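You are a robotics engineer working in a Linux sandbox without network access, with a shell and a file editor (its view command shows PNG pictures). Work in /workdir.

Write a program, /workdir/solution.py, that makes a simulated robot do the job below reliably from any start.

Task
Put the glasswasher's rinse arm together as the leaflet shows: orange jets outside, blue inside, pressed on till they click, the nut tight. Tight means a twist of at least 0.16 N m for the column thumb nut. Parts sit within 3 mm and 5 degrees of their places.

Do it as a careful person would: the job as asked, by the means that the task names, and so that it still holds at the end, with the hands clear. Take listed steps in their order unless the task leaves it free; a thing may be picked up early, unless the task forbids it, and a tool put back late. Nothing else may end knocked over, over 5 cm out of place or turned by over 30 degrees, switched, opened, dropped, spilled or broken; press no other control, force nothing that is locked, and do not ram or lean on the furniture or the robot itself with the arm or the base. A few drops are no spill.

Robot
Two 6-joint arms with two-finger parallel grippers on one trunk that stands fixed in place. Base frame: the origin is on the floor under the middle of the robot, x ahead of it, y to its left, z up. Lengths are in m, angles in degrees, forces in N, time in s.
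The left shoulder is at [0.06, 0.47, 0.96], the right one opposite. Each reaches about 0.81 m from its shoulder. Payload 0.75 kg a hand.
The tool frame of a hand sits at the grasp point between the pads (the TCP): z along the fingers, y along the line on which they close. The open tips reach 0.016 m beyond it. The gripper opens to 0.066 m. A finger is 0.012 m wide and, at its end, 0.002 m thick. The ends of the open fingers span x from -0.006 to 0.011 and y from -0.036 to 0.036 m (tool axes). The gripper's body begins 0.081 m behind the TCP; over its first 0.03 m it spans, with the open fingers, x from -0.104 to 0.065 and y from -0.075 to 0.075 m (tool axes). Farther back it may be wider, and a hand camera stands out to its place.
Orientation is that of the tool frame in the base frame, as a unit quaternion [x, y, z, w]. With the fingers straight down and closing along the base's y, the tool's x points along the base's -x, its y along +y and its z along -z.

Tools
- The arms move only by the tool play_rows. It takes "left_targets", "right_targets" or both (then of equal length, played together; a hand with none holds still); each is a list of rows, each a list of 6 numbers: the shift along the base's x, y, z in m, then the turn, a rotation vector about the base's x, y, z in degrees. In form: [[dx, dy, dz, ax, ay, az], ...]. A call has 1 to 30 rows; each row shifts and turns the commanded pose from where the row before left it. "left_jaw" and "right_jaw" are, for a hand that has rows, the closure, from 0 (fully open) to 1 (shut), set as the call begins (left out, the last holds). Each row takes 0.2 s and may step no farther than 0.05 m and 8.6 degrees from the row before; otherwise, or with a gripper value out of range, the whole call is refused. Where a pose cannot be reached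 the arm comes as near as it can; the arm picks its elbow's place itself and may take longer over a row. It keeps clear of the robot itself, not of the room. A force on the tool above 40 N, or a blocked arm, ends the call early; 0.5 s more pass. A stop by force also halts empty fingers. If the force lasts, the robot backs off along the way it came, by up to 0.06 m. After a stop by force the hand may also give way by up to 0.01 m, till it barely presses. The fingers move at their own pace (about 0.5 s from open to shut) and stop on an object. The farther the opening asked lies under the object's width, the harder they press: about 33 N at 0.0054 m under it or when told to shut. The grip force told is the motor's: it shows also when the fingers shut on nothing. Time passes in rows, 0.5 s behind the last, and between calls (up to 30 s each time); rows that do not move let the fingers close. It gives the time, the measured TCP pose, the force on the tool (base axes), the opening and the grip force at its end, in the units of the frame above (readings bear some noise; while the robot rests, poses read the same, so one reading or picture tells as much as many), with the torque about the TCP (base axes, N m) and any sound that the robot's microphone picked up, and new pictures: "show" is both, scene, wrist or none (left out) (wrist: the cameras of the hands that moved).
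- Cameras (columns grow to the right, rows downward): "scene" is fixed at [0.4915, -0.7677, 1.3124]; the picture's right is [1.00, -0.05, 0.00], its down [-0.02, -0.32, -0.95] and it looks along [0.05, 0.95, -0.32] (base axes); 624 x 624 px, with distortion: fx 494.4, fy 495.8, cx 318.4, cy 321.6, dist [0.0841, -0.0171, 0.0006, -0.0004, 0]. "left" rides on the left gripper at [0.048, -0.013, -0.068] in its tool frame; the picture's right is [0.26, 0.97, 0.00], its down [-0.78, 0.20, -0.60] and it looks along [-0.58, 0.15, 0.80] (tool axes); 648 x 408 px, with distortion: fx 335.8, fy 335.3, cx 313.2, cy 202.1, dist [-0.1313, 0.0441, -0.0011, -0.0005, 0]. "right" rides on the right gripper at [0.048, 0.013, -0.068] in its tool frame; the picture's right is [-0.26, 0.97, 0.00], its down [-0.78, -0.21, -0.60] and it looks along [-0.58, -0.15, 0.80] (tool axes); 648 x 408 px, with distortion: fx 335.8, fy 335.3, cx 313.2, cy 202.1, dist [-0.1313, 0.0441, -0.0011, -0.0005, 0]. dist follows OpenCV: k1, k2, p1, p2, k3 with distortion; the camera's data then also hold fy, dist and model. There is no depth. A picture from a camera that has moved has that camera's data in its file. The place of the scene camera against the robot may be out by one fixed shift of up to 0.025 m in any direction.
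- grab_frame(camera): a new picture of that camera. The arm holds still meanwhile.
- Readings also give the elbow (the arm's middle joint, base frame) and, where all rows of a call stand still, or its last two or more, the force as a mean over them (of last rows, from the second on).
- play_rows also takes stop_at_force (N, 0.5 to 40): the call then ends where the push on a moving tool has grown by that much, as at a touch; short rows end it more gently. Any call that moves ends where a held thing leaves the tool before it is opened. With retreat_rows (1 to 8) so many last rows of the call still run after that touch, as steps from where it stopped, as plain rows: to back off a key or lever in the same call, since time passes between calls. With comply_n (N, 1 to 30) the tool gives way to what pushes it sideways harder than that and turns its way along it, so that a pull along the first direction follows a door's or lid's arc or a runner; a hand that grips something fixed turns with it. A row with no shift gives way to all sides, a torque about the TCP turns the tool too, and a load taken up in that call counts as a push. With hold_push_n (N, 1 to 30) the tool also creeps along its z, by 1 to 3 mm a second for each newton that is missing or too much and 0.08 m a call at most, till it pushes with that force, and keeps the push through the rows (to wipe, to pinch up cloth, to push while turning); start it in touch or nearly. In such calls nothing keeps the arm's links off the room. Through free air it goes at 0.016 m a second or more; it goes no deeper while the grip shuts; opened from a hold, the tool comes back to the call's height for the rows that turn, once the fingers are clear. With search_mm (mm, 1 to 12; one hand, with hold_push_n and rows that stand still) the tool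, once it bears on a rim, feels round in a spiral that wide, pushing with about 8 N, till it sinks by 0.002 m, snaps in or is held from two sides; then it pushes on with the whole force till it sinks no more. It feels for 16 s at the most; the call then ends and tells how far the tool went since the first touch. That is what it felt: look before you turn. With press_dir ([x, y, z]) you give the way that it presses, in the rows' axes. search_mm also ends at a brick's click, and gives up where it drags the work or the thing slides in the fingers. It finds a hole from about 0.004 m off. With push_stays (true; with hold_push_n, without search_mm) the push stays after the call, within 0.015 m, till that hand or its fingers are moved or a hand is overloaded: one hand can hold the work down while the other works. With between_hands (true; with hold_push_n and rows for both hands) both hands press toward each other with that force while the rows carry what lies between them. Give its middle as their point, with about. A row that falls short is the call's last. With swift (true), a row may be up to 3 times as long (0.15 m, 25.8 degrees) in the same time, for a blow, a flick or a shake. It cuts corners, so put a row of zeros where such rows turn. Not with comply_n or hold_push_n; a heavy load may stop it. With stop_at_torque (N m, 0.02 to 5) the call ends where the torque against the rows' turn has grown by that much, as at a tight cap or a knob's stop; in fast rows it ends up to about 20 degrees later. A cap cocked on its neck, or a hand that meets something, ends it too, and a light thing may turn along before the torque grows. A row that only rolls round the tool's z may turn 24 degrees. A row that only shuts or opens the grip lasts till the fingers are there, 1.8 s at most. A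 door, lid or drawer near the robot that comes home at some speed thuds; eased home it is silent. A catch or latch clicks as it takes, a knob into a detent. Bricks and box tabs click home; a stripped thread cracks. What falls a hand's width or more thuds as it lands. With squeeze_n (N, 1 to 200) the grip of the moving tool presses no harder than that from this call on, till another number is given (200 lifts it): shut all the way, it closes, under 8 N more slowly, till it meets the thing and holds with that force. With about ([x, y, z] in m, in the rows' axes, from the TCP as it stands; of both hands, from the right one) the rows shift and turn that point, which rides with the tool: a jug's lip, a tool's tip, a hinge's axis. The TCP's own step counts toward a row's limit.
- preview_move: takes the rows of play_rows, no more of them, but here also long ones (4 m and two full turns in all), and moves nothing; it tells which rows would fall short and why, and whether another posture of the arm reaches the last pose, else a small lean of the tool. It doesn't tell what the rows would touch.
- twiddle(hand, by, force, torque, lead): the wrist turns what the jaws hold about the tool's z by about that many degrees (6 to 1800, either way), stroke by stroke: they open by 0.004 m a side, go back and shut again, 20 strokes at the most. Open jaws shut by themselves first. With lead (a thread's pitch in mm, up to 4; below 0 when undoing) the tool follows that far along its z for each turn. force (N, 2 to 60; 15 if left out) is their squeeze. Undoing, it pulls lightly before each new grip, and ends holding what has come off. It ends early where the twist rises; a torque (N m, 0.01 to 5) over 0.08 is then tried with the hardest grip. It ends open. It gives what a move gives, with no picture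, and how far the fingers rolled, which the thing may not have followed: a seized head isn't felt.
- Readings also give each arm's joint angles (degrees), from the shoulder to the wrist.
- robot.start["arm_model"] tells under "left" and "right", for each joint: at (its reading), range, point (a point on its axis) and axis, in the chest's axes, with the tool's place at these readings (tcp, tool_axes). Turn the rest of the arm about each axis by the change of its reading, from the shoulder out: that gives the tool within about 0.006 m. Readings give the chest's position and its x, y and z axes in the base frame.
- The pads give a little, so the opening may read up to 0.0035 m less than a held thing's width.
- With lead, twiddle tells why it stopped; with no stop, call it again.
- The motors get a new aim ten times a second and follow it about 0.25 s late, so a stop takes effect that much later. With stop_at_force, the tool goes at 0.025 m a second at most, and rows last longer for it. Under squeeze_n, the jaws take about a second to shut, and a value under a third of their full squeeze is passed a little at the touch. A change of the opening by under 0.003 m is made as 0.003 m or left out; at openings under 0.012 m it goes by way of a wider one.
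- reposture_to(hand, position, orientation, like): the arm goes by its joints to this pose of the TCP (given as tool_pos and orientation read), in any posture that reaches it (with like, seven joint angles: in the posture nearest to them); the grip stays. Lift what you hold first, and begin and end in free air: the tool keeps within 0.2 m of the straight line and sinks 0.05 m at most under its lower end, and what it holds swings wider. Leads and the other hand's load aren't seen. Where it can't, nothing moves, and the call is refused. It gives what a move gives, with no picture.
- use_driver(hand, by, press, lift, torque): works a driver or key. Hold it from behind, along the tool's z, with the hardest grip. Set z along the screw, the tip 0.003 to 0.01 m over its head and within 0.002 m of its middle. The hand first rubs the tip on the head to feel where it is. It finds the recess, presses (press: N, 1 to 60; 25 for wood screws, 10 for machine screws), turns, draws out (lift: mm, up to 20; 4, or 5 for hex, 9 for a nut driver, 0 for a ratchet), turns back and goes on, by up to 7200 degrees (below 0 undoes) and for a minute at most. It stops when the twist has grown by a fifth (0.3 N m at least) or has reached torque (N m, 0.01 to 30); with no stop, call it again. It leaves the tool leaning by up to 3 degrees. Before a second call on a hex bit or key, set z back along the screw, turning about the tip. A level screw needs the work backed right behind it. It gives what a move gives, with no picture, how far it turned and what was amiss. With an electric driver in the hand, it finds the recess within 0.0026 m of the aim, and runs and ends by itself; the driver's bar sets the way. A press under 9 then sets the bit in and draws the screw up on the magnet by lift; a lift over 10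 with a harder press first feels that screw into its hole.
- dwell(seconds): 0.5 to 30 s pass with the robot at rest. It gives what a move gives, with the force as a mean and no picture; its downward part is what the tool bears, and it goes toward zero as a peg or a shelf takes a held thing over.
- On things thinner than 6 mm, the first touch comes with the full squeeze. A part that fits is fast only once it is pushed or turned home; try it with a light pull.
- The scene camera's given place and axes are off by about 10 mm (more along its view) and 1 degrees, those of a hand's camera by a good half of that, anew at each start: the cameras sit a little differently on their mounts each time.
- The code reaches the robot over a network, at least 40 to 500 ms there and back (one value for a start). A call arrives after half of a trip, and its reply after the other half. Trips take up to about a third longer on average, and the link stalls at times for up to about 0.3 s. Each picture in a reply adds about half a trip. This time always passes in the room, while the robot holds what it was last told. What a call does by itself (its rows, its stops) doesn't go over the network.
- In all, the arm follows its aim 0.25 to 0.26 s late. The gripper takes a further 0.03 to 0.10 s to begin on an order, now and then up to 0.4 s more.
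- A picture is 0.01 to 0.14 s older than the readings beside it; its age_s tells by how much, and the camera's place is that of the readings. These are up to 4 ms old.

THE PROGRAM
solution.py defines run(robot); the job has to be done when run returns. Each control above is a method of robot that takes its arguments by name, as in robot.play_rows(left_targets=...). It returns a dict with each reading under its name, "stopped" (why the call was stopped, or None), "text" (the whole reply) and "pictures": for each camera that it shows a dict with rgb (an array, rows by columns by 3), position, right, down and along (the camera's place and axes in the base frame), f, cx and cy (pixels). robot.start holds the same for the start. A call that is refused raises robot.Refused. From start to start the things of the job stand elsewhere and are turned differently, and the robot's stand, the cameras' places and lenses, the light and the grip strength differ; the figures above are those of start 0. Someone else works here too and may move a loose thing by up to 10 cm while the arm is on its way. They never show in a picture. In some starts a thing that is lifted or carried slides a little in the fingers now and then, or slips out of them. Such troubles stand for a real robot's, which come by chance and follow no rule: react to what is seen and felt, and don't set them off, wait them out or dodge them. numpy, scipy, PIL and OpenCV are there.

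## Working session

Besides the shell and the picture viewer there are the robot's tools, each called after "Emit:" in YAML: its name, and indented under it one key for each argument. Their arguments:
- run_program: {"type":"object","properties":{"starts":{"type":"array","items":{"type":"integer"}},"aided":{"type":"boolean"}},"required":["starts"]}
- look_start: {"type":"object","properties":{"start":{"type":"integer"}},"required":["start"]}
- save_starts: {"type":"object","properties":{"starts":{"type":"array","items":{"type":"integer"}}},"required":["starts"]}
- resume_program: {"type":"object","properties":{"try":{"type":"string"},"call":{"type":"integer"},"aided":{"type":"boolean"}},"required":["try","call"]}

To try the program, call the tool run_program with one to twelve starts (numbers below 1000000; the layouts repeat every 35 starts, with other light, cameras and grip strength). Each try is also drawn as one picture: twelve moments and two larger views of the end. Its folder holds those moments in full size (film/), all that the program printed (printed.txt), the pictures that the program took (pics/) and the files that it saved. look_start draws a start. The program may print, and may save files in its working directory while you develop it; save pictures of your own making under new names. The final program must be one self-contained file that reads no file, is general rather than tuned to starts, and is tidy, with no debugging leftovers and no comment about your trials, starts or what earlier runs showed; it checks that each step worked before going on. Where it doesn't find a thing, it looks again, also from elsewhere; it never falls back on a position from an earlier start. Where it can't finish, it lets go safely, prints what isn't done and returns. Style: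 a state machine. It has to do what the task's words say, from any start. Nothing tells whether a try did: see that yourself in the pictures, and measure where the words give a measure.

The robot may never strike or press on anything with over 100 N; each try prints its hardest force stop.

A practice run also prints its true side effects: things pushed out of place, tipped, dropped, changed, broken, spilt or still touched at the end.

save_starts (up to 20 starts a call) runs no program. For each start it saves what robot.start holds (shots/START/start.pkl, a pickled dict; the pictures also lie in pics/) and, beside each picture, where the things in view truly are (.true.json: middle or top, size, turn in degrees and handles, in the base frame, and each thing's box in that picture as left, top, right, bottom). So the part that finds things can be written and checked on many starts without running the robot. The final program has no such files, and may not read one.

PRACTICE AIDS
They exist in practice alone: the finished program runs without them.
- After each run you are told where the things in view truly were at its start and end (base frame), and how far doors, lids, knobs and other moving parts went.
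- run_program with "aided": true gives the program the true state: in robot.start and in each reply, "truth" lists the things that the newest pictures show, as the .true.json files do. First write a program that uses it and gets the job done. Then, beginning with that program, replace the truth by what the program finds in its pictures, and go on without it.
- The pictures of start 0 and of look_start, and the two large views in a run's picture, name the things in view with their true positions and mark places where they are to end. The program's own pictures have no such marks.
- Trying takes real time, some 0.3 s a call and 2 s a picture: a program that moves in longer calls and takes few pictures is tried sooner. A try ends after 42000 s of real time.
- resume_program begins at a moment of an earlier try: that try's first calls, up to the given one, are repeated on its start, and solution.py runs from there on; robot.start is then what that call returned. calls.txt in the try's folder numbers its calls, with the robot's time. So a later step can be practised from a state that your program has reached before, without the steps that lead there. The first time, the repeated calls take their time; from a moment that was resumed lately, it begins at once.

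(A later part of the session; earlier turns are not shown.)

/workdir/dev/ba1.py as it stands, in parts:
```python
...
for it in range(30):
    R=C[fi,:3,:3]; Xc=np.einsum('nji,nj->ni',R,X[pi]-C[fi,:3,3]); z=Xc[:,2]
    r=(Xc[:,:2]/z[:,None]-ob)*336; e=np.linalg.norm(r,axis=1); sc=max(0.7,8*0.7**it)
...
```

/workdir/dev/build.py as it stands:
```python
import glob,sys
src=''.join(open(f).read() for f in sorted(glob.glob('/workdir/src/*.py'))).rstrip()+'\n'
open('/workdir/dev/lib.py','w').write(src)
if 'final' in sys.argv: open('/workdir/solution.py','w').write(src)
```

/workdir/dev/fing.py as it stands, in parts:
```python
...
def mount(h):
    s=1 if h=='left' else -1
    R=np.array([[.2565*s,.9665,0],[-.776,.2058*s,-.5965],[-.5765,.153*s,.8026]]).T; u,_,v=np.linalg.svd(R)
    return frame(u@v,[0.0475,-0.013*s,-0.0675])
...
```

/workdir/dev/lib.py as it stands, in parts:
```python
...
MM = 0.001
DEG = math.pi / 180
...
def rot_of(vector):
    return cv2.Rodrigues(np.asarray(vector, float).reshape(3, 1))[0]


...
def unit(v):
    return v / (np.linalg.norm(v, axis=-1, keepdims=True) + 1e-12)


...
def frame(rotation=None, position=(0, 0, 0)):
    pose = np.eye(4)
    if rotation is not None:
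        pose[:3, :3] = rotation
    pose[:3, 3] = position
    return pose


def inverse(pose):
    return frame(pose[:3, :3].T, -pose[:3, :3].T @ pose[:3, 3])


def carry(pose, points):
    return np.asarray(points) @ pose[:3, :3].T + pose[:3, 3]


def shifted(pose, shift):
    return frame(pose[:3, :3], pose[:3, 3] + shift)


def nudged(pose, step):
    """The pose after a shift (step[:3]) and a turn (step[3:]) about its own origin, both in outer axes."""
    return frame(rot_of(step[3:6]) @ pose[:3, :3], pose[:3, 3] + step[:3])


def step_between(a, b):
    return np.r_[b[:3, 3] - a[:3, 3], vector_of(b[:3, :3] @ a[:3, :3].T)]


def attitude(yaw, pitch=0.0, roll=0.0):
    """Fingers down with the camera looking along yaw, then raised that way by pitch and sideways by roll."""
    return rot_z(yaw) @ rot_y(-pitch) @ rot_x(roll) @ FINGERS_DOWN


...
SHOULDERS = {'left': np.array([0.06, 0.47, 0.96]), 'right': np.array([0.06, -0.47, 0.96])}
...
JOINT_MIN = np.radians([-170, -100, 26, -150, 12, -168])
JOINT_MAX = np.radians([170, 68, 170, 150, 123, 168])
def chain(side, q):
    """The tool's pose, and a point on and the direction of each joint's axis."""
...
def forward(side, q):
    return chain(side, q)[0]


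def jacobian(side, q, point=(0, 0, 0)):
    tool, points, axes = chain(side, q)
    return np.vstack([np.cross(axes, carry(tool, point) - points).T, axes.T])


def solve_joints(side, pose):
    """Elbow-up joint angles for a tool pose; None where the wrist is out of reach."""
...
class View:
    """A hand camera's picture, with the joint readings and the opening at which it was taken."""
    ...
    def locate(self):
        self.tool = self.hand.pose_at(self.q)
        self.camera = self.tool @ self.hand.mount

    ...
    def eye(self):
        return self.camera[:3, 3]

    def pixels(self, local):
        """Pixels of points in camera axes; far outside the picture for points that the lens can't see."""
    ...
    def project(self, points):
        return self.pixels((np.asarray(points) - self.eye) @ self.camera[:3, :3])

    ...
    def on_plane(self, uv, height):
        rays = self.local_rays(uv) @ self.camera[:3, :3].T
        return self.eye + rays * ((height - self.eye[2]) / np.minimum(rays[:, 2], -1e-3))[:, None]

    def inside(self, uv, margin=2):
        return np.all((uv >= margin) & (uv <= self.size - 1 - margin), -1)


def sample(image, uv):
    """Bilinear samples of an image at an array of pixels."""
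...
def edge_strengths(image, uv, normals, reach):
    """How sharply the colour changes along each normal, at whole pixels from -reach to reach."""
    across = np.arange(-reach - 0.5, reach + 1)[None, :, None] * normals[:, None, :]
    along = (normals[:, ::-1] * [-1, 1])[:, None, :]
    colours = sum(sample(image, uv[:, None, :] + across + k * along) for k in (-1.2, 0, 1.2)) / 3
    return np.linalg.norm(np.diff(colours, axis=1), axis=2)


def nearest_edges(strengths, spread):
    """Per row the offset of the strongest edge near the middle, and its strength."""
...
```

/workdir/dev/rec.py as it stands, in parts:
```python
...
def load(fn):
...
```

View /workdir/dev/m.png

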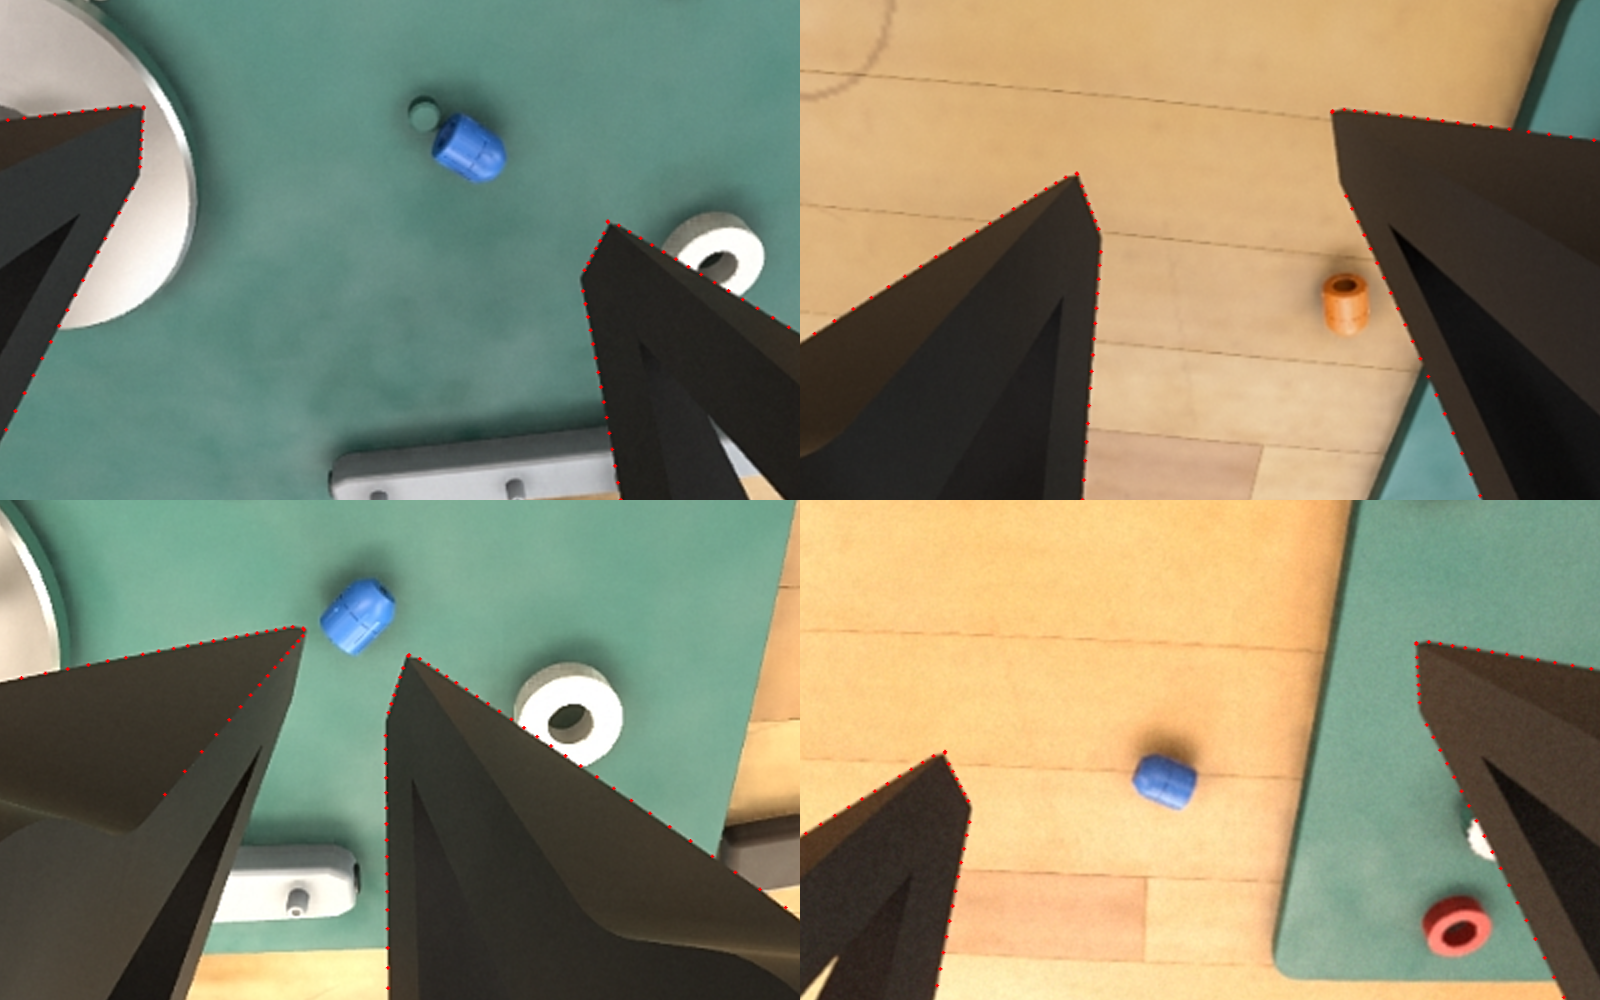

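```bash
cd /workdir
cat > src/30_hand.py <<'E'
# ------------------------------------------------------------------ one arm with its hand and camera

FULL_OPENING = 0.066
# Each joint rests somewhere in a band round its command: friction sets the width, weight the middle.
LAG_HALF_BAND = np.radians([0.12, 0.55, 0.42, 0.2, 0.21, 0.18])
LAG_MIDDLE = np.radians([0.0, -0.7, -0.35, 0.0, -0.1, 0.0])
LAG_PER_TORQUE = np.radians([0.25, 0.3, 0.34, 1.6, 0.65, 2.2])
SAG_AT_REST = np.radians([0.0, -0.6, -0.33, 0.0, -0.1, 0.0])
ROW_TURN = 8.2 * DEG


def nominal_mount(side):
    s = 1 if side == 'left' else -1
    axes = np.array([[0.2565 * s, 0.9665, 0], [-0.776, 0.2058 * s, -0.5965], [-0.5765, 0.153 * s, 0.8026]]).T
    return frame(Rotation.from_matrix(axes).as_matrix(), [0.0475, -0.013 * s, -0.0675])


class Hand:
    """Takes true poses in the base frame and turns them into rows for the robot."""

    def __init__(self, rig, side, start):
        self.rig, self.side = rig, side
        self.set_errors(np.zeros(15))
        self.read(start)
        self.middle = LAG_MIDDLE.copy()
        self.sense = np.zeros(6)
        self.holding = None
        self.recover_command()

    def set_errors(self, errors):
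        """Six joint offsets, the shift of the arm's foot, and the shift and turn of the camera on its mount."""
        self.errors = np.array(errors)
        self.mount = nominal_mount(self.side) @ frame(rot_of(errors[12:15]), errors[9:12])

    def read(self, reply):
        q = np.radians(reply[self.side + '_joint angles'])[[0, 1, 3, 4, 5, 6]]
        if self.side == 'left':
            q = q * [-1, 1, 1, -1, 1, -1]
        told = frame(Rotation.from_quat(reply[self.side + '_orientation']).as_matrix(), reply[self.side + '_tool_pos'])
        weights = np.array([1 / (0.08 * MM)] * 3 + [1 / (0.05 * DEG)] * 3)
        system = np.vstack([jacobian(self.side, q) * weights[:, None], np.eye(6) / (0.035 * DEG)])
        misfit = np.r_[step_between(forward(self.side, q), told) * weights, np.zeros(6)]
        self.q = q + np.linalg.lstsq(system, misfit, rcond=None)[0]
        self.opening = float(reply[self.side + '_gripper_width'])
        self.grip_force = float(reply[self.side + '_gripper_force'])
        self.force = np.array(reply[self.side + '_force'], float)
        _, points, axes = chain(self.side, self.q)
        self.torques = np.cross(axes, points[4] - points) @ self.force + axes @ reply[self.side + '_moment']

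    def recover_command(self):
        """Works out from the motors' torques where the robot holds its command, as after a stop."""
        self.command = self.q + SAG_AT_REST - LAG_PER_TORQUE * self.torques

    def pose_at(self, q):
        return shifted(forward(self.side, q + self.errors[:6]), self.errors[6:9])

    @property
    def pose(self):
        return self.pose_at(self.q)

    def joints_for(self, pose):
        """Joint readings at which the tool truly has this pose; None if it is out of reach."""
        q = solve_joints(self.side, shifted(pose, -self.errors[6:9]))
        if q is None:
            return None
        q = q - self.errors[:6]
        return q if np.all((q >= JOINT_MIN) & (q <= JOINT_MAX)) else None

    def commands_along(self, path):
        """Commands that make the joints follow a path, allowing for the friction band of each."""
        commands, last = [], self.q
        lag = self.command - self.q
        for q in path:
            moving = np.abs(q - last) > 0.05 * DEG
            self.sense = np.where(moving, np.sign(q - last), self.sense)
            lag = np.where(moving, self.middle + self.sense * LAG_HALF_BAND, lag)
            last = np.where(moving, q, last)
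            commands.append(last + lag)
        return commands

    def rows_for(self, commands):
        """Rows through the commands, split where a step is too long, with the command that each row ends on."""
        rows, ends, last = [], [], self.command
        for command in commands:
            for pieces in itertools.count(1):
                qs = np.linspace(last, command, pieces + 1)
                poses = [forward(self.side, q) for q in qs]
                steps = np.array([step_between(a, b) for a, b in zip(poses, poses[1:])])
                if np.linalg.norm(steps[:, :3], axis=1).max() < 0.048 and \
                        np.linalg.norm(steps[:, 3:], axis=1).max() < 8.5 * DEG:
                    break
            rows += [[*map(float, s[:3]), *map(float, np.degrees(s[3:]))] for s in steps]
            ends += list(qs[1:])
            last = command
        return rows, ends

    def learn_lag(self, before):
        """Follows the middle of each friction band, from the joints that have just moved in free air."""
        moved = (self.q - before) * self.sense > 0.2 * DEG
        seen = self.command - self.q - self.sense * LAG_HALF_BAND
        self.middle = np.where(moved, self.middle + 0.5 * (seen - self.middle), self.middle)

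    def path_by_joints(self, goal, start=None, speed=0.2):
        start = self.q if start is None else start
        marks = [self.pose_at(q) for q in np.linspace(start, goal, 7)]
        steps = np.array([step_between(a, b) for a, b in zip(marks, marks[1:])])
        rows = 6 * max(np.linalg.norm(steps[:, :3], axis=1).max() / (0.2 * speed),
                       np.linalg.norm(steps[:, 3:], axis=1).max() / (0.95 * ROW_TURN))
        return list(np.linspace(start, goal, max(1, math.ceil(rows)) + 1)[1:])

    def path_straight(self, goal, start=None, speed=0.1):
        """Joint readings along a straight move of the tool; None if any of it is out of reach."""
        start = self.pose if start is None else start
        step = step_between(start, goal)
        rows = max(1, math.ceil(max(np.linalg.norm(step[:3]) / (0.2 * speed), np.linalg.norm(step[3:]) / ROW_TURN)))
        path = [self.joints_for(nudged(start, step * (k + 1) / rows)) for k in range(rows)]
        return None if any(q is None for q in path) else path


class Rig:
    """The robot's two arms: sends their calls and keeps their readings."""

    def __init__(self, robot):
        self.robot = robot
        self.reply = robot.start
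        self.hands = {side: Hand(self, side, robot.start) for side in SHOULDERS}

    def call(self, control, **arguments):
        self.reply = getattr(self.robot, control)(**arguments)
        for hand in self.hands.values():
            if hand.side + '_tool_pos' in self.reply:
                hand.read(self.reply)
        return self.reply

    def view(self, hand):
        return View(hand, self.reply['pictures'][hand.side])

    def fell_short(self):
        return bool(self.reply.get('stopped')) or 'out of reach' in self.reply['text']

    def play(self, commands, openings=None, rest=0, look=False, **options):
        """Plays each hand's commands (a dict by hand) together; False if the robot ended the move early."""
        plans = {hand: hand.rows_for(path) for hand, path in commands.items()}
        length = max(len(rows) for rows, _ in plans.values()) + rest
        for first in range(0, length, 30):
            count = min(30, length - first)
            arguments = dict(options)
            for hand, (rows, ends) in plans.items():
                arguments[hand.side + '_targets'] = (rows[first:first + count] + [[0.0] * 6] * count)[:count]
                if openings and hand in openings:
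                    arguments[hand.side + '_jaw'] = float(np.clip(1 - openings[hand] / FULL_OPENING, 0, 1))
            if look and first + count == length:
                arguments['show'] = 'wrist'
            self.call('play_rows', **arguments)
            if self.fell_short():
                for hand in plans:
                    hand.recover_command()
                return False
            for hand, (_, ends) in plans.items():
                if ends:
                    hand.command = ends[min(first + count, len(ends)) - 1]
        return True

    def follow(self, paths, free=True, **options):
        """Moves each hand's joints along its path (a dict by hand)."""
        before = {hand: (path[-2] if len(path) > 1 else hand.q) for hand, path in paths.items() if path}
        done = self.play({hand: hand.commands_along(path) for hand, path in paths.items()}, **options)
        if done and free:
            for hand, q in before.items():
                hand.learn_lag(q)
        return done


E
cat > src/40_calibration.py <<'E'
# ------------------------------------------------------------------ self-calibration

TABLE = 0.9
BOARD_THICKNESS = 0.012
BOARD = TABLE + BOARD_THICKNESS
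ERROR_SPREAD = np.r_[np.radians([1.0, 0.3, 0.3, 1.8, 1.8, 1.5]), [0.001] * 3, [0.006] * 3, [0.5 * DEG] * 3]

# One finger in tool axes, y counted outward from the inner face of its tip.
FINGER_TIP = np.array([[8.1, 0, 15.8], [-1.3, -0.1, 15.55], [8.5, 2.2, 15.2], [-1.3, 2.2, 15.2]]) * MM
FINGER_KNUCKLE = np.array([[19.1, 6.05, -39.2], [-21.66, 5.59, -40], [18.96, 25.41, -37.33], [-21, 25, -38]]) * MM
FINGER_ROOT = np.array([[28, 6.4, -48], [-25, 6.5, -49], [28, 28, -46], [-25, 28, -46],
                        [32, 8, -62], [-30, 8, -64], [32, 32, -62], [-30, 32, -62]]) * MM
FINGER_EDGES = [(FINGER_TIP[0], FINGER_TIP[1], np.linspace(0.15, 0.85, 8)),
                (FINGER_TIP[1], FINGER_KNUCKLE[1], np.linspace(0.04, 0.85, 20)),
                (np.array([7.92, 0.75, 18.46]) * MM, FINGER_KNUCKLE[2], np.linspace(0.09, 0.85, 20))]


def both_fingers(points, opening):
    return [(points + [0, opening / 2, 0]) * [1, sign, 1] for sign in (-1, 1)]


def draw_fingers(mask, view, tool, opening):
    for piece in (np.vstack([FINGER_TIP, FINGER_KNUCKLE]), np.vstack([FINGER_KNUCKLE, FINGER_ROOT])):
        for corners in both_fingers(piece, opening):
            corners = carry(tool, corners)
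            between = corners[:, None, None] + np.linspace(0, 1, 6)[:, None] * (corners - corners[:, None])[:, :, None]
            cv2.fillConvexPoly(mask, cv2.convexHull(np.round(view.project(between.reshape(-1, 3))).astype(np.int32)), 1)


def finger_mask(view, margin):
    mask = np.zeros(view.rgb.shape[:2], np.uint8)
    draw_fingers(mask, view, view.tool, view.opening)
    return cv2.dilate(mask, cv2.getStructuringElement(cv2.MORPH_ELLIPSE, (2 * margin + 1,) * 2))


def finger_outline(opening):
    """Points on the open fingers' outline in tool axes, and their neighbours along it."""
    return [np.vstack(both_fingers(np.vstack([a + (t[:, None] + ahead) * (b - a) for a, b, t in FINGER_EDGES]), opening))
            for ahead in (0, 0.01)]


def find_finger_edges(hand, views):
    """Where the open fingers' outline lies in a hand's pictures; moves the camera's mount to match it."""
    view = views[0]
    points, ahead = finger_outline(view.opening)
    steady = np.median([v.rgb for v in views], axis=0).astype(np.float32)

    def outline(error, pts=points):
        return view.pixels(carry(inverse(nominal_mount(hand.side) @ frame(rot_of(error[3:]), error[:3])), pts))

    def normals(error):
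        return unit(outline(error, ahead) - outline(error))[:, ::-1] * [-1, 1]

    soft = cv2.GaussianBlur(np.log(steady.mean(2) + 20), (0, 0), 3)
    slope = np.dstack([cv2.Sobel(soft, cv2.CV_32F, 1, 0), cv2.Sobel(soft, cv2.CV_32F, 0, 1)])
    shifts = np.array(list(itertools.product(np.arange(-16, 17, 1.5), np.arange(-16, 17, 1.5), range(-20, 21, 4)))) * MM
    local = carry(inverse(nominal_mount(hand.side)), points)
    normal = normals(np.zeros(6))
    scores = np.concatenate([np.abs((sample(slope, view.pixels(local - part[:, None])) * normal).sum(2)).sum(1)
                             for part in np.array_split(shifts, 8)])
    error = np.r_[shifts[scores.argmax()], 0, 0, 0]
    for reach in (12, 6, 3):
        uv, normal = outline(error), normals(error)
        strengths = np.median([edge_strengths(v.rgb.astype(np.float32), uv, normal, reach) for v in views], axis=0)
        offset, strength = nearest_edges(strengths, 0.7 * reach)
        good = (strength > 5) & view.inside(uv, reach)
        found = uv + offset[:, None] * normal
        error = least_squares(lambda e: np.r_[((outline(e) - found) * normal).sum(1)[good], e / ERROR_SPREAD[9:]],
                              error, loss='soft_l1', f_scale=0.5, x_scale=MM).x
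    hand.set_errors(np.r_[hand.errors[:9], error])
    return lambda e: ((outline(e) - found) * normal).sum(1)[good]


def surface_classes(rgb):
    """Masks of what has the colour of the green board and of the wooden top."""
    hue, saturation, value = cv2.split(cv2.cvtColor(cv2.GaussianBlur(rgb, (0, 0), 1.0), cv2.COLOR_RGB2HSV))
    green = (hue >= 55) & (hue <= 100) & (saturation >= 35) & (value >= 35)
    wood = (hue >= 6) & (hue <= 32) & (saturation >= 45) & (saturation <= 175) & (value >= 70)
    return green, wood


def top_down(view, xs, ys, height):
    """The pixel that shows each point of a level grid, and whether it lies in the picture."""
    grid = np.stack([*np.meshgrid(xs, ys, indexing='ij'), np.full((len(xs), len(ys)), height)], -1).astype(np.float32)
    local = (grid - view.eye.astype(np.float32)) @ view.camera[:3, :3].astype(np.float32)
    uv = view.pixels(local).astype(np.float32)
    return uv, view.inside(uv) & (local[..., 2] > 0.02)


def surface_features(view):
    """Marks in the grain of the board and the top: their rays, heights, rough places and descriptors."""
    pitch, height = 0.9 * MM, (TABLE + BOARD) / 2
    middle = view.on_plane([view.size / 2], height)[0]
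    xs, ys = (middle[k] + np.arange(-0.27, 0.27, pitch) for k in (0, 1))
    uv, seen = top_down(view, xs, ys, height)
    seen &= sample(finger_mask(view, 6), uv) == 0
    rgb = sample(view.rgb, uv)
    green, wood = (cv2.erode((m & seen).astype(np.uint8), np.ones((9, 9))) for m in surface_classes(rgb))
    usable = (green | wood).astype(np.float32)
    light = np.log(rgb.mean(2, dtype=np.float32) + 10)
    around = cv2.GaussianBlur(light * usable, (0, 0), 8) / (cv2.GaussianBlur(usable, (0, 0), 8) + 1e-4)
    grain = (128 + 127 * np.tanh(cv2.GaussianBlur((light - around) * usable, (0, 0), 0.6) * 14)).astype(np.uint8)
    sift = cv2.SIFT_create(contrastThreshold=0.012, edgeThreshold=14)
    marks = {k.pt: k for k in sift.detect(grain, cv2.erode(green | wood, np.ones((5, 5)))) if k.size < 16}
    marks = sorted(marks.values(), key=lambda k: -k.response * k.size)[:1100]
    if len(marks) < 10:
        return None
    for k in marks:
        k.angle = 0
    marks, descriptors = sift.compute(grain, marks)
    at = np.array([k.pt for k in marks])
    places = np.c_[xs[0] + at[:, 1] * pitch, ys[0] + at[:, 0] * pitch, np.full(len(at), height)]
    heights = np.where(green[tuple(np.round(at[:, ::-1]).astype(int).T)], BOARD, TABLE)
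    return (places - view.eye) @ view.camera[:3, :3], heights, descriptors


def drop_to(camera, rays, heights):
    world = np.einsum('...ij,...j->...i', camera[..., :3, :3], rays)
    return camera[..., :3, 3] + world * ((heights - camera[..., 2, 3]) / world[..., 2])[..., None]


def match_features(views, features, gate):
    """Pairs of marks that show the same spot: both views' numbers, both rays and the spot's height."""
    places = [f and drop_to(v.camera, f[0], f[1])[:, :2].astype(np.float32) for v, f in zip(views, features)]
    matches = []
    for a, b in itertools.combinations([k for k, f in enumerate(features) if f], 2):
        (rays_a, heights_a, marks_a), (rays_b, heights_b, marks_b) = features[a], features[b]
        apart = np.hypot(*(places[a][:, None, k] - places[b][:, k] for k in (0, 1)))
        cost = (marks_a ** 2).sum(1)[:, None] + (marks_b ** 2).sum(1) - 2 * marks_a @ marks_b.T
        cost[(apart > 0.05) | (heights_a[:, None] != heights_b)] = 1e9
        best, two = cost.argmin(1), np.partition(cost, 1, axis=1)[:, :2]
        rows = np.arange(len(best))
        keep = (two[:, 0] < 0.75 * two[:, 1]) & (two[:, 0] < 320 ** 2) & (cost.argmin(0)[best] == rows)
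        ia = rows[keep & (apart[rows, best] < gate)]
        if len(ia) >= 8:
            agree = cv2.estimateAffine2D(places[a][ia] / MM, places[b][best[ia]] / MM, ransacReprojThreshold=3)[1]
            ia = ia[agree.ravel() > 0]
        if len(ia) >= 8:
            matches.append((np.full(len(ia), a), np.full(len(ia), b), rays_a[ia], rays_b[best[ia]], heights_a[ia]))
    return [np.concatenate(column) for column in zip(*matches)]


def calibrate(hands, views):
    """Finds the joints' offsets and the cameras' mounts from overlapping pictures of the level top and board.

    Returns how well the pictures then agree (pixels) and how many matched marks the worse-off hand has.
    """
    finger_misfits = [find_finger_edges(h, [v for v in views if v.hand is h]) for h in hands]
    for view in views:
        view.locate()
    features = [surface_features(v) for v in views]

    def adopt(x):
        for k, hand in enumerate(hands):
            hand.set_errors(x[15 * k:15 * k + 15] + x[-1] * np.eye(15)[8])
        for v in views:
            v.locate()

    def transfer(x):
        adopt(x)
        cameras = np.array([v.camera for v in views])
        spot = drop_to(cameras[first], first_rays, heights)
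        local = np.einsum('nji,nj->ni', cameras[second, :3, :3], spot - cameras[second, :3, 3])
        return (local[:, :2] / local[:, 2:] - second_rays[:, :2] / second_rays[:, 2:]) * views[0].focal

    def residuals(x):
        fingers = [misfit(x[15 * k + 9:15 * k + 15]) / 0.5 for k, misfit in enumerate(finger_misfits)]
        return np.r_[(transfer(x) * weights[:, None]).ravel(), np.concatenate(fingers), x / spread]

    spread = np.r_[ERROR_SPREAD, ERROR_SPREAD, 0.01]
    x = np.r_[hands[0].errors, hands[1].errors, 0]
    misfit = np.zeros(0)
    for gate, scales in ((0.05, (20, 8, 4, 2)), (0.008, (2, 1.2, 1.0))):
        matches = match_features(views, features, gate)
        if not matches:
            return math.inf, 0
        first, second, first_rays, second_rays, heights = matches
        for scale in scales:
            misfit = np.linalg.norm(transfer(x), axis=1)
            weights = 1 / np.hypot(1, misfit / scale) / max(1.2, scale / 2)
            x = least_squares(residuals, x, x_scale=spread, max_nfev=2).x
        misfit = np.linalg.norm(transfer(x), axis=1)
    counts = [sum(views[a].hand is h or views[b].hand is h for a, b in zip(first, second)) for h in hands]
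    return float(np.median(misfit)), min(counts)


E
python3 dev/build.py
cat > dev/tcal.py <<'E'
import os; os.environ['OPENBLAS_NUM_THREADS']='1'
import sys,time; sys.path.insert(0,'/workdir/dev')
from lib import *; from rec import load
np.set_printoptions(precision=2,suppress=True,linewidth=190)
class R: pass
for s in [0,5,17]:
    L=load(f'runs/005_start{s}/log.pkl'); outs=[]
    for sub in [range(1,8),range(8,15),range(15,22),range(1,31,2)]:
        r=R(); r.start=L[0][2]; rig=Rig(r); H=list(rig.hands.values()); V=[]
        for i in sub:
            for h in H: h.read(L[i][2]); V.append(View(h,L[i][2]['pictures'][h.side]))
        t=time.time(); o=calibrate(H,V); print(s,o,round(time.time()-t,1))
        P=[]
        for h in H:
            print('   ',h.errors*np.r_[[57.3]*6,[1000]*6,[57.3]*3])
            P.append([h.pose_at(solve_joints(h.side,frame(attitude(y,p),[x,yy*(1 if h.side=='left' else -1),z]))) for x,yy,z,y,p in [(0.42,0.14,1.0,0,0),(0.55,0.3,0.93,1,0.0),(0.4,0.1,0.93,0,0.8)]])
        outs.append(np.array(P).reshape(-1,4,4))
    for o in outs[:-1]: print('  dev',np.abs([step_between(a,b) for a,b in zip(o,outs[-1])]).max(0)*np.r_[[1000]*3,[57.3]*3])
E
python3 dev/tcal.py
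```

```text
0 (0.8840254235841409, 955) 6.2
    [-0.6   0.1  -0.15  0.5  -0.06 -0.29 -0.02  0.52 -0.87  1.37  0.84  1.24 -0.69 -0.22 -0.2 ]
    [ 0.29  0.24 -0.19 -1.88  1.73  0.37  0.02 -0.52  1.02 -6.54  3.69  7.63  0.11  0.65  0.09]
0 (0.8232556524235727, 1474) 6.3
    [-0.51 -0.04  0.21  0.46 -0.15 -0.14 -0.   -0.21  0.1   1.33  0.79  1.24 -0.74 -0.2  -0.2 ]
    [ 0.44  0.35 -0.24 -1.84  1.81  0.44  0.    0.21  0.85 -6.46  3.69  7.45  0.05  0.6   0.08]
0 (0.960108593563244, 1895) 6.2
    [-0.   -0.1   0.12  0.53 -0.1  -0.02  0.    0.   -1.47  1.47  0.9   1.26 -0.63 -0.28 -0.21]
    [ 0.   -0.08 -0.27 -1.99  1.87  0.37 -0.    0.   -2.08 -6.53  3.67  7.36  0.    0.64  0.09]
0 (0.9575325336764018, 6342) 20.3
    [-0.49  0.06  0.09  0.48 -0.13 -0.09 -0.01 -0.28  0.98  1.44  0.77  1.5  -0.68 -0.26 -0.21]
    [ 0.37  0.25 -0.06 -1.88  1.74  0.37  0.01  0.28  0.84 -6.4   3.5   7.67 -0.02  0.6   0.13]
  dev [0.84 1.27 1.06 0.28 0.15 0.09]
  dev [0.49 0.89 0.71 0.1  0.02 0.05]
  dev [3.25 4.67 1.34 0.36 0.43 0.43]
5 (1.1378785561121423, 721) 6.3
    [ 0.72 -0.3  -0.1  -1.49  1.76  0.53  0.02 -0.34 -3.16  4.89  3.53  8.06  0.01  0.18 -0.37]
    [-0.38  0.22 -0.23  1.09  1.41  1.88 -0.02  0.34  0.   -1.14 -2.32  2.57  0.29  0.03 -0.39]
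5 (1.1402335193956465, 809) 6.2
    [ 0.6  -0.08  0.19 -1.36  1.48  0.54  0.03 -0.55 -1.17  5.03  3.38  8.12 -0.11  0.08 -0.38]
    [-0.14 -0.16  0.53  1.08  0.68  1.83 -0.03  0.55 -0.39 -0.89 -2.28  2.62  0.36 -0.11 -0.41]
5 (1.3383576371043708, 709) 6.1
    [ 0.73  0.05 -0.01 -1.42  1.53  0.6   0.02  0.06  0.81  4.97  3.61  8.07  0.07  0.13 -0.37]
    [-0.47  0.19 -0.02  1.24  1.13  1.75 -0.02 -0.06  1.03 -1.3  -2.27  2.58  0.34  0.14 -0.39]
5 (1.2663911235389989, 4867) 19.6
    [ 0.65 -0.3   0.06 -1.39  1.62  0.57  0.02  0.28 -2.51  4.98  3.47  8.14 -0.02  0.12 -0.37]
    [-0.36  0.08  0.17  1.21  1.04  1.92 -0.02 -0.28  1.33 -1.28 -2.18  2.3   0.34  0.13 -0.4 ]
  dev [1.29 1.03 0.55 0.17 0.25 0.24]
  dev [2.05 2.26 1.58 0.19 0.27 0.61]
  dev [1.09 0.44 0.82 0.18 0.17 0.07]
17 (1.3041141335835125, 617) 6.1
    [-0.    0.02  0.1  -0.57 -1.41 -0.48  0.   -0.    0.3  -3.66 -0.36 -2.19 -0.    0.3  -0.18]
    [ 0.    0.29 -0.57  2.82  2.73 -1.68  0.    0.   -1.43  3.42 -2.08  0.01  0.68  0.48 -0.27]
17 (1.2008016445097662, 779) 6.3
    [-0.02 -0.08  0.12 -0.79 -1.36 -0.51 -0.11  0.74 -0.82 -3.83 -0.46 -2.17 -0.07  0.4  -0.19]
    [-1.79  0.12 -0.42  2.84  2.56 -1.63  0.11 -0.74 -0.61  3.46 -2.06  0.06  0.71  0.47 -0.28]
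17 (1.2220375252120517, 751) 6.3
    [-0.29 -0.29  0.64 -0.65 -1.72 -0.45 -0.11  0.24  1.24 -3.82 -0.37 -2.18  0.01  0.39 -0.19]
    [-1.45  0.15 -0.41  2.74  2.64 -1.69  0.11 -0.24  0.79  3.52 -2.01  0.05  0.75  0.42 -0.29]
17 (1.224637596016486, 3282) 20.8
    [-0.36 -0.02  0.29 -0.69 -1.46 -0.51 -0.11  1.34  0.95 -3.73 -0.38 -2.24 -0.02  0.33 -0.19]
    [-1.4   0.17 -0.44  2.84  2.66 -1.7   0.11 -1.34 -0.65  3.48 -2.07 -0.02  0.68  0.46 -0.27]
  dev [ 8.52 13.1   1.14  0.09  0.17  1.39]
  dev [2.46 2.64 0.49 0.16 0.13 0.47]
  dev [0.49 0.8  1.67 0.09 0.18 0.18]
```

```bash
cd /workdir && ls -la . src dev && cat solution.py
```

```text
.:
total 40
drwxr-xr-x  8 agent agent 4096 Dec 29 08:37 .
drwxr-xr-x 22 root  root  4096 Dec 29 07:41 ..
drwxr-xr-x  3 agent agent 4096 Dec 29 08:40 dev
drwxr-xr-x  2 agent agent 4096 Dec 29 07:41 pics
drwxr-xr-x  7 agent agent 4096 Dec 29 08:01 runs
drwxr-xr-x 42 agent agent 4096 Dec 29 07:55 shots
-rw-r--r--  1 agent agent 2236 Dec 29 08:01 solution.py
drwxr-xr-x  2 agent agent 4096 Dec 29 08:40 src
drwxr-xr-x  3 agent agent 4096 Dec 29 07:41 start0

dev:
total 27644
drwxr-xr-x 3 agent agent    4096 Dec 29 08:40 .
drwxr-xr-x 8 agent agent    4096 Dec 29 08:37 ..
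drwxr-xr-x 2 agent agent    4096 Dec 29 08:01 __pycache__
-rw-r--r-- 1 agent agent    1136 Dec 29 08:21 an1.py
-rw-r--r-- 1 agent agent     739 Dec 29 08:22 an2.py
-rw-r--r-- 1 agent agent     556 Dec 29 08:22 an3.py
-rw-r--r-- 1 agent agent    1131 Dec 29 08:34 an4.py
-rw-r--r-- 1 agent agent    1542 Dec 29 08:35 an5.py
-rw-r--r-- 1 agent agent     726 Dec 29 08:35 an6.py
-rw-r--r-- 1 agent agent    2713 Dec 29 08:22 ba0.py
-rw-r--r-- 1 agent agent    3202 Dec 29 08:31 ba1.py
-rw-r--r-- 1 agent agent    2209 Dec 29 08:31 ba2.py
-rw-r--r-- 1 agent agent     217 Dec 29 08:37 build.py
-rw-r--r-- 1 agent agent    1095 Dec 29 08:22 cam.py
-rw-r--r-- 1 agent agent    2110 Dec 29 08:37 fing.py
-rw-r--r-- 1 agent agent    2213 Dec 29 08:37 fing2.py
-rw-r--r-- 1 agent agent    1825 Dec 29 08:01 kin.py
-rw-r--r-- 1 agent agent 1055778 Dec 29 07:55 leaf0.png
-rw-r--r-- 1 agent agent   26806 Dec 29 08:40 lib.py
-rw-r--r-- 1 agent agent 1528464 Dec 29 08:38 m.png
-rw-r--r-- 1 agent agent 2880272 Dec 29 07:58 m1.png
-rw-r--r-- 1 agent agent    1068 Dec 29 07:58 mont.py
-rw-r--r-- 1 agent agent 4123820 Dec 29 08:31 poses0.pkl
-rw-r--r-- 1 agent agent 4079945 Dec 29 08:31 poses17.pkl
-rw-r--r-- 1 agent agent 4169861 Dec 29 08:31 poses5.pkl
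-rw-r--r-- 1 agent agent     887 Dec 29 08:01 rec.py
-rw-r--r-- 1 agent agent     573 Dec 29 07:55 tab.py
-rw-r--r-- 1 agent agent   36887 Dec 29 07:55 tab.txt
-rw-r--r-- 1 agent agent    1089 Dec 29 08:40 tcal.py
-rw-r--r-- 1 agent agent 3602743 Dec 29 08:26 tracks0.pkl
-rw-r--r-- 1 agent agent 3295328 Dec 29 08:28 tracks17.pkl
-rw-r--r-- 1 agent agent 3392837 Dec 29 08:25 tracks5.pkl

src:
total 48
drwxr-xr-x 2 agent agent 4096 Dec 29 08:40 .
drwxr-xr-x 8 agent agent 4096 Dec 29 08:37 ..
-rw-r--r-- 1 agent agent  271 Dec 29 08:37 00_head.py
-rw-r--r-- 1 agent agent 4334 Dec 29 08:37 10_geometry.py
-rw-r--r-- 1 agent agent 3906 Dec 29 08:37 20_camera.py
-rw-r--r-- 1 agent agent 8344 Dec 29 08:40 30_hand.py
-rw-r--r-- 1 agent agent 9953 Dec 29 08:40 40_calibration.py
import sys; sys.path.insert(0,'/workdir/dev')
from kin import *; from rec import Rec
import time
def run(robot):
    robot=Rec(robot); t0=time.time(); print('t0',t0)
    r=robot.start
    cmd={h:readT(h,r) for h in SH}
    for h in SH: print(np.degrees(readq(h,r)),np.degrees(ik(h,cmd[h])))
    def go(tg,show='none'):
        n=1
        qs={h:(ik(h,cmd[h]),ik(h,tg[h])) for h in tg}
        while 1:
            rows={}
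            for h,(a,b) in qs.items():
                P=[fk(h,a+(b-a)*k/n) for k in range(n+1)]
                rows[h]=np.array([delta(P[k],P[k+1]) for k in range(n)])
            if all(np.linalg.norm(v[:,:3],axis=1).max()<0.04 and np.linalg.norm(v[:,3:],axis=1).max()<8 for v in rows.values()): break
            n+=1
        r=robot.play_rows(**{h+'_targets':v.tolist()+[[0]*6] for h,v in rows.items()},show=show)
        for h in tg:
            cmd[h]=tg[h]
        print(r['clock'],r['stopped'],*[(h,np.round(np.degrees(ik(h,readT(h,r))-ik(h,cmd[h])),2)) for h in tg])
        return r
    rng=np.random.default_rng(int(1000*abs(r['left_tool_pos'][0])))
    def rnd(h):
        while 1:
            p=[rng.uniform(0.3,0.55),rng.uniform(0.16,0.42) if h=='left' else rng.uniform(-0.32,-0.1),rng.uniform(1.05,1.16)]
            M=pose(p,rng.uniform(-70,70)+(-20 if h=='left' else 25),rng.uniform(-35,25),rng.uniform(-15,15))
            q=ik(h,M)
            if q is None: continue
            d=np.degrees(q)
            w=M[:3,3]-0.15*M[:3,2]-0.1*M[:3,0]
            if d[2]>30 and d[4]<122 and abs(d[3])<80 and (w[1]>0.1 if h=='left' else w[1]<-0.04): return M
    for i in range(30):
        go({h:rnd(h) for h in SH},'wrist')
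    base={'left':pose([0.42,0.25,1.05],-20,0),'right':pose([0.42,-0.25,1.05],20,0)}
    go(base,'wrist')
    for ax in range(3):
        for s in [2,2,2,2,2,-2,-2,-2,-2,-2]:
            tg={h:cmd[h].copy() for h in SH}
            for h in SH: tg[h][ax,3]+=s*0.001
            go(tg)
    for j in [0.5,0.8,1.0,0.0]:
        r=robot.play_rows(left_targets=[[0]*6]*3,right_targets=[[0]*6]*3,left_jaw=j,right_jaw=j,show='wrist'); print(j,r['left_gripper_width'],r['left_gripper_force'],r['right_gripper_width'],r['right_gripper_force'])
    print('real',time.time()-t0,r['clock'])
```

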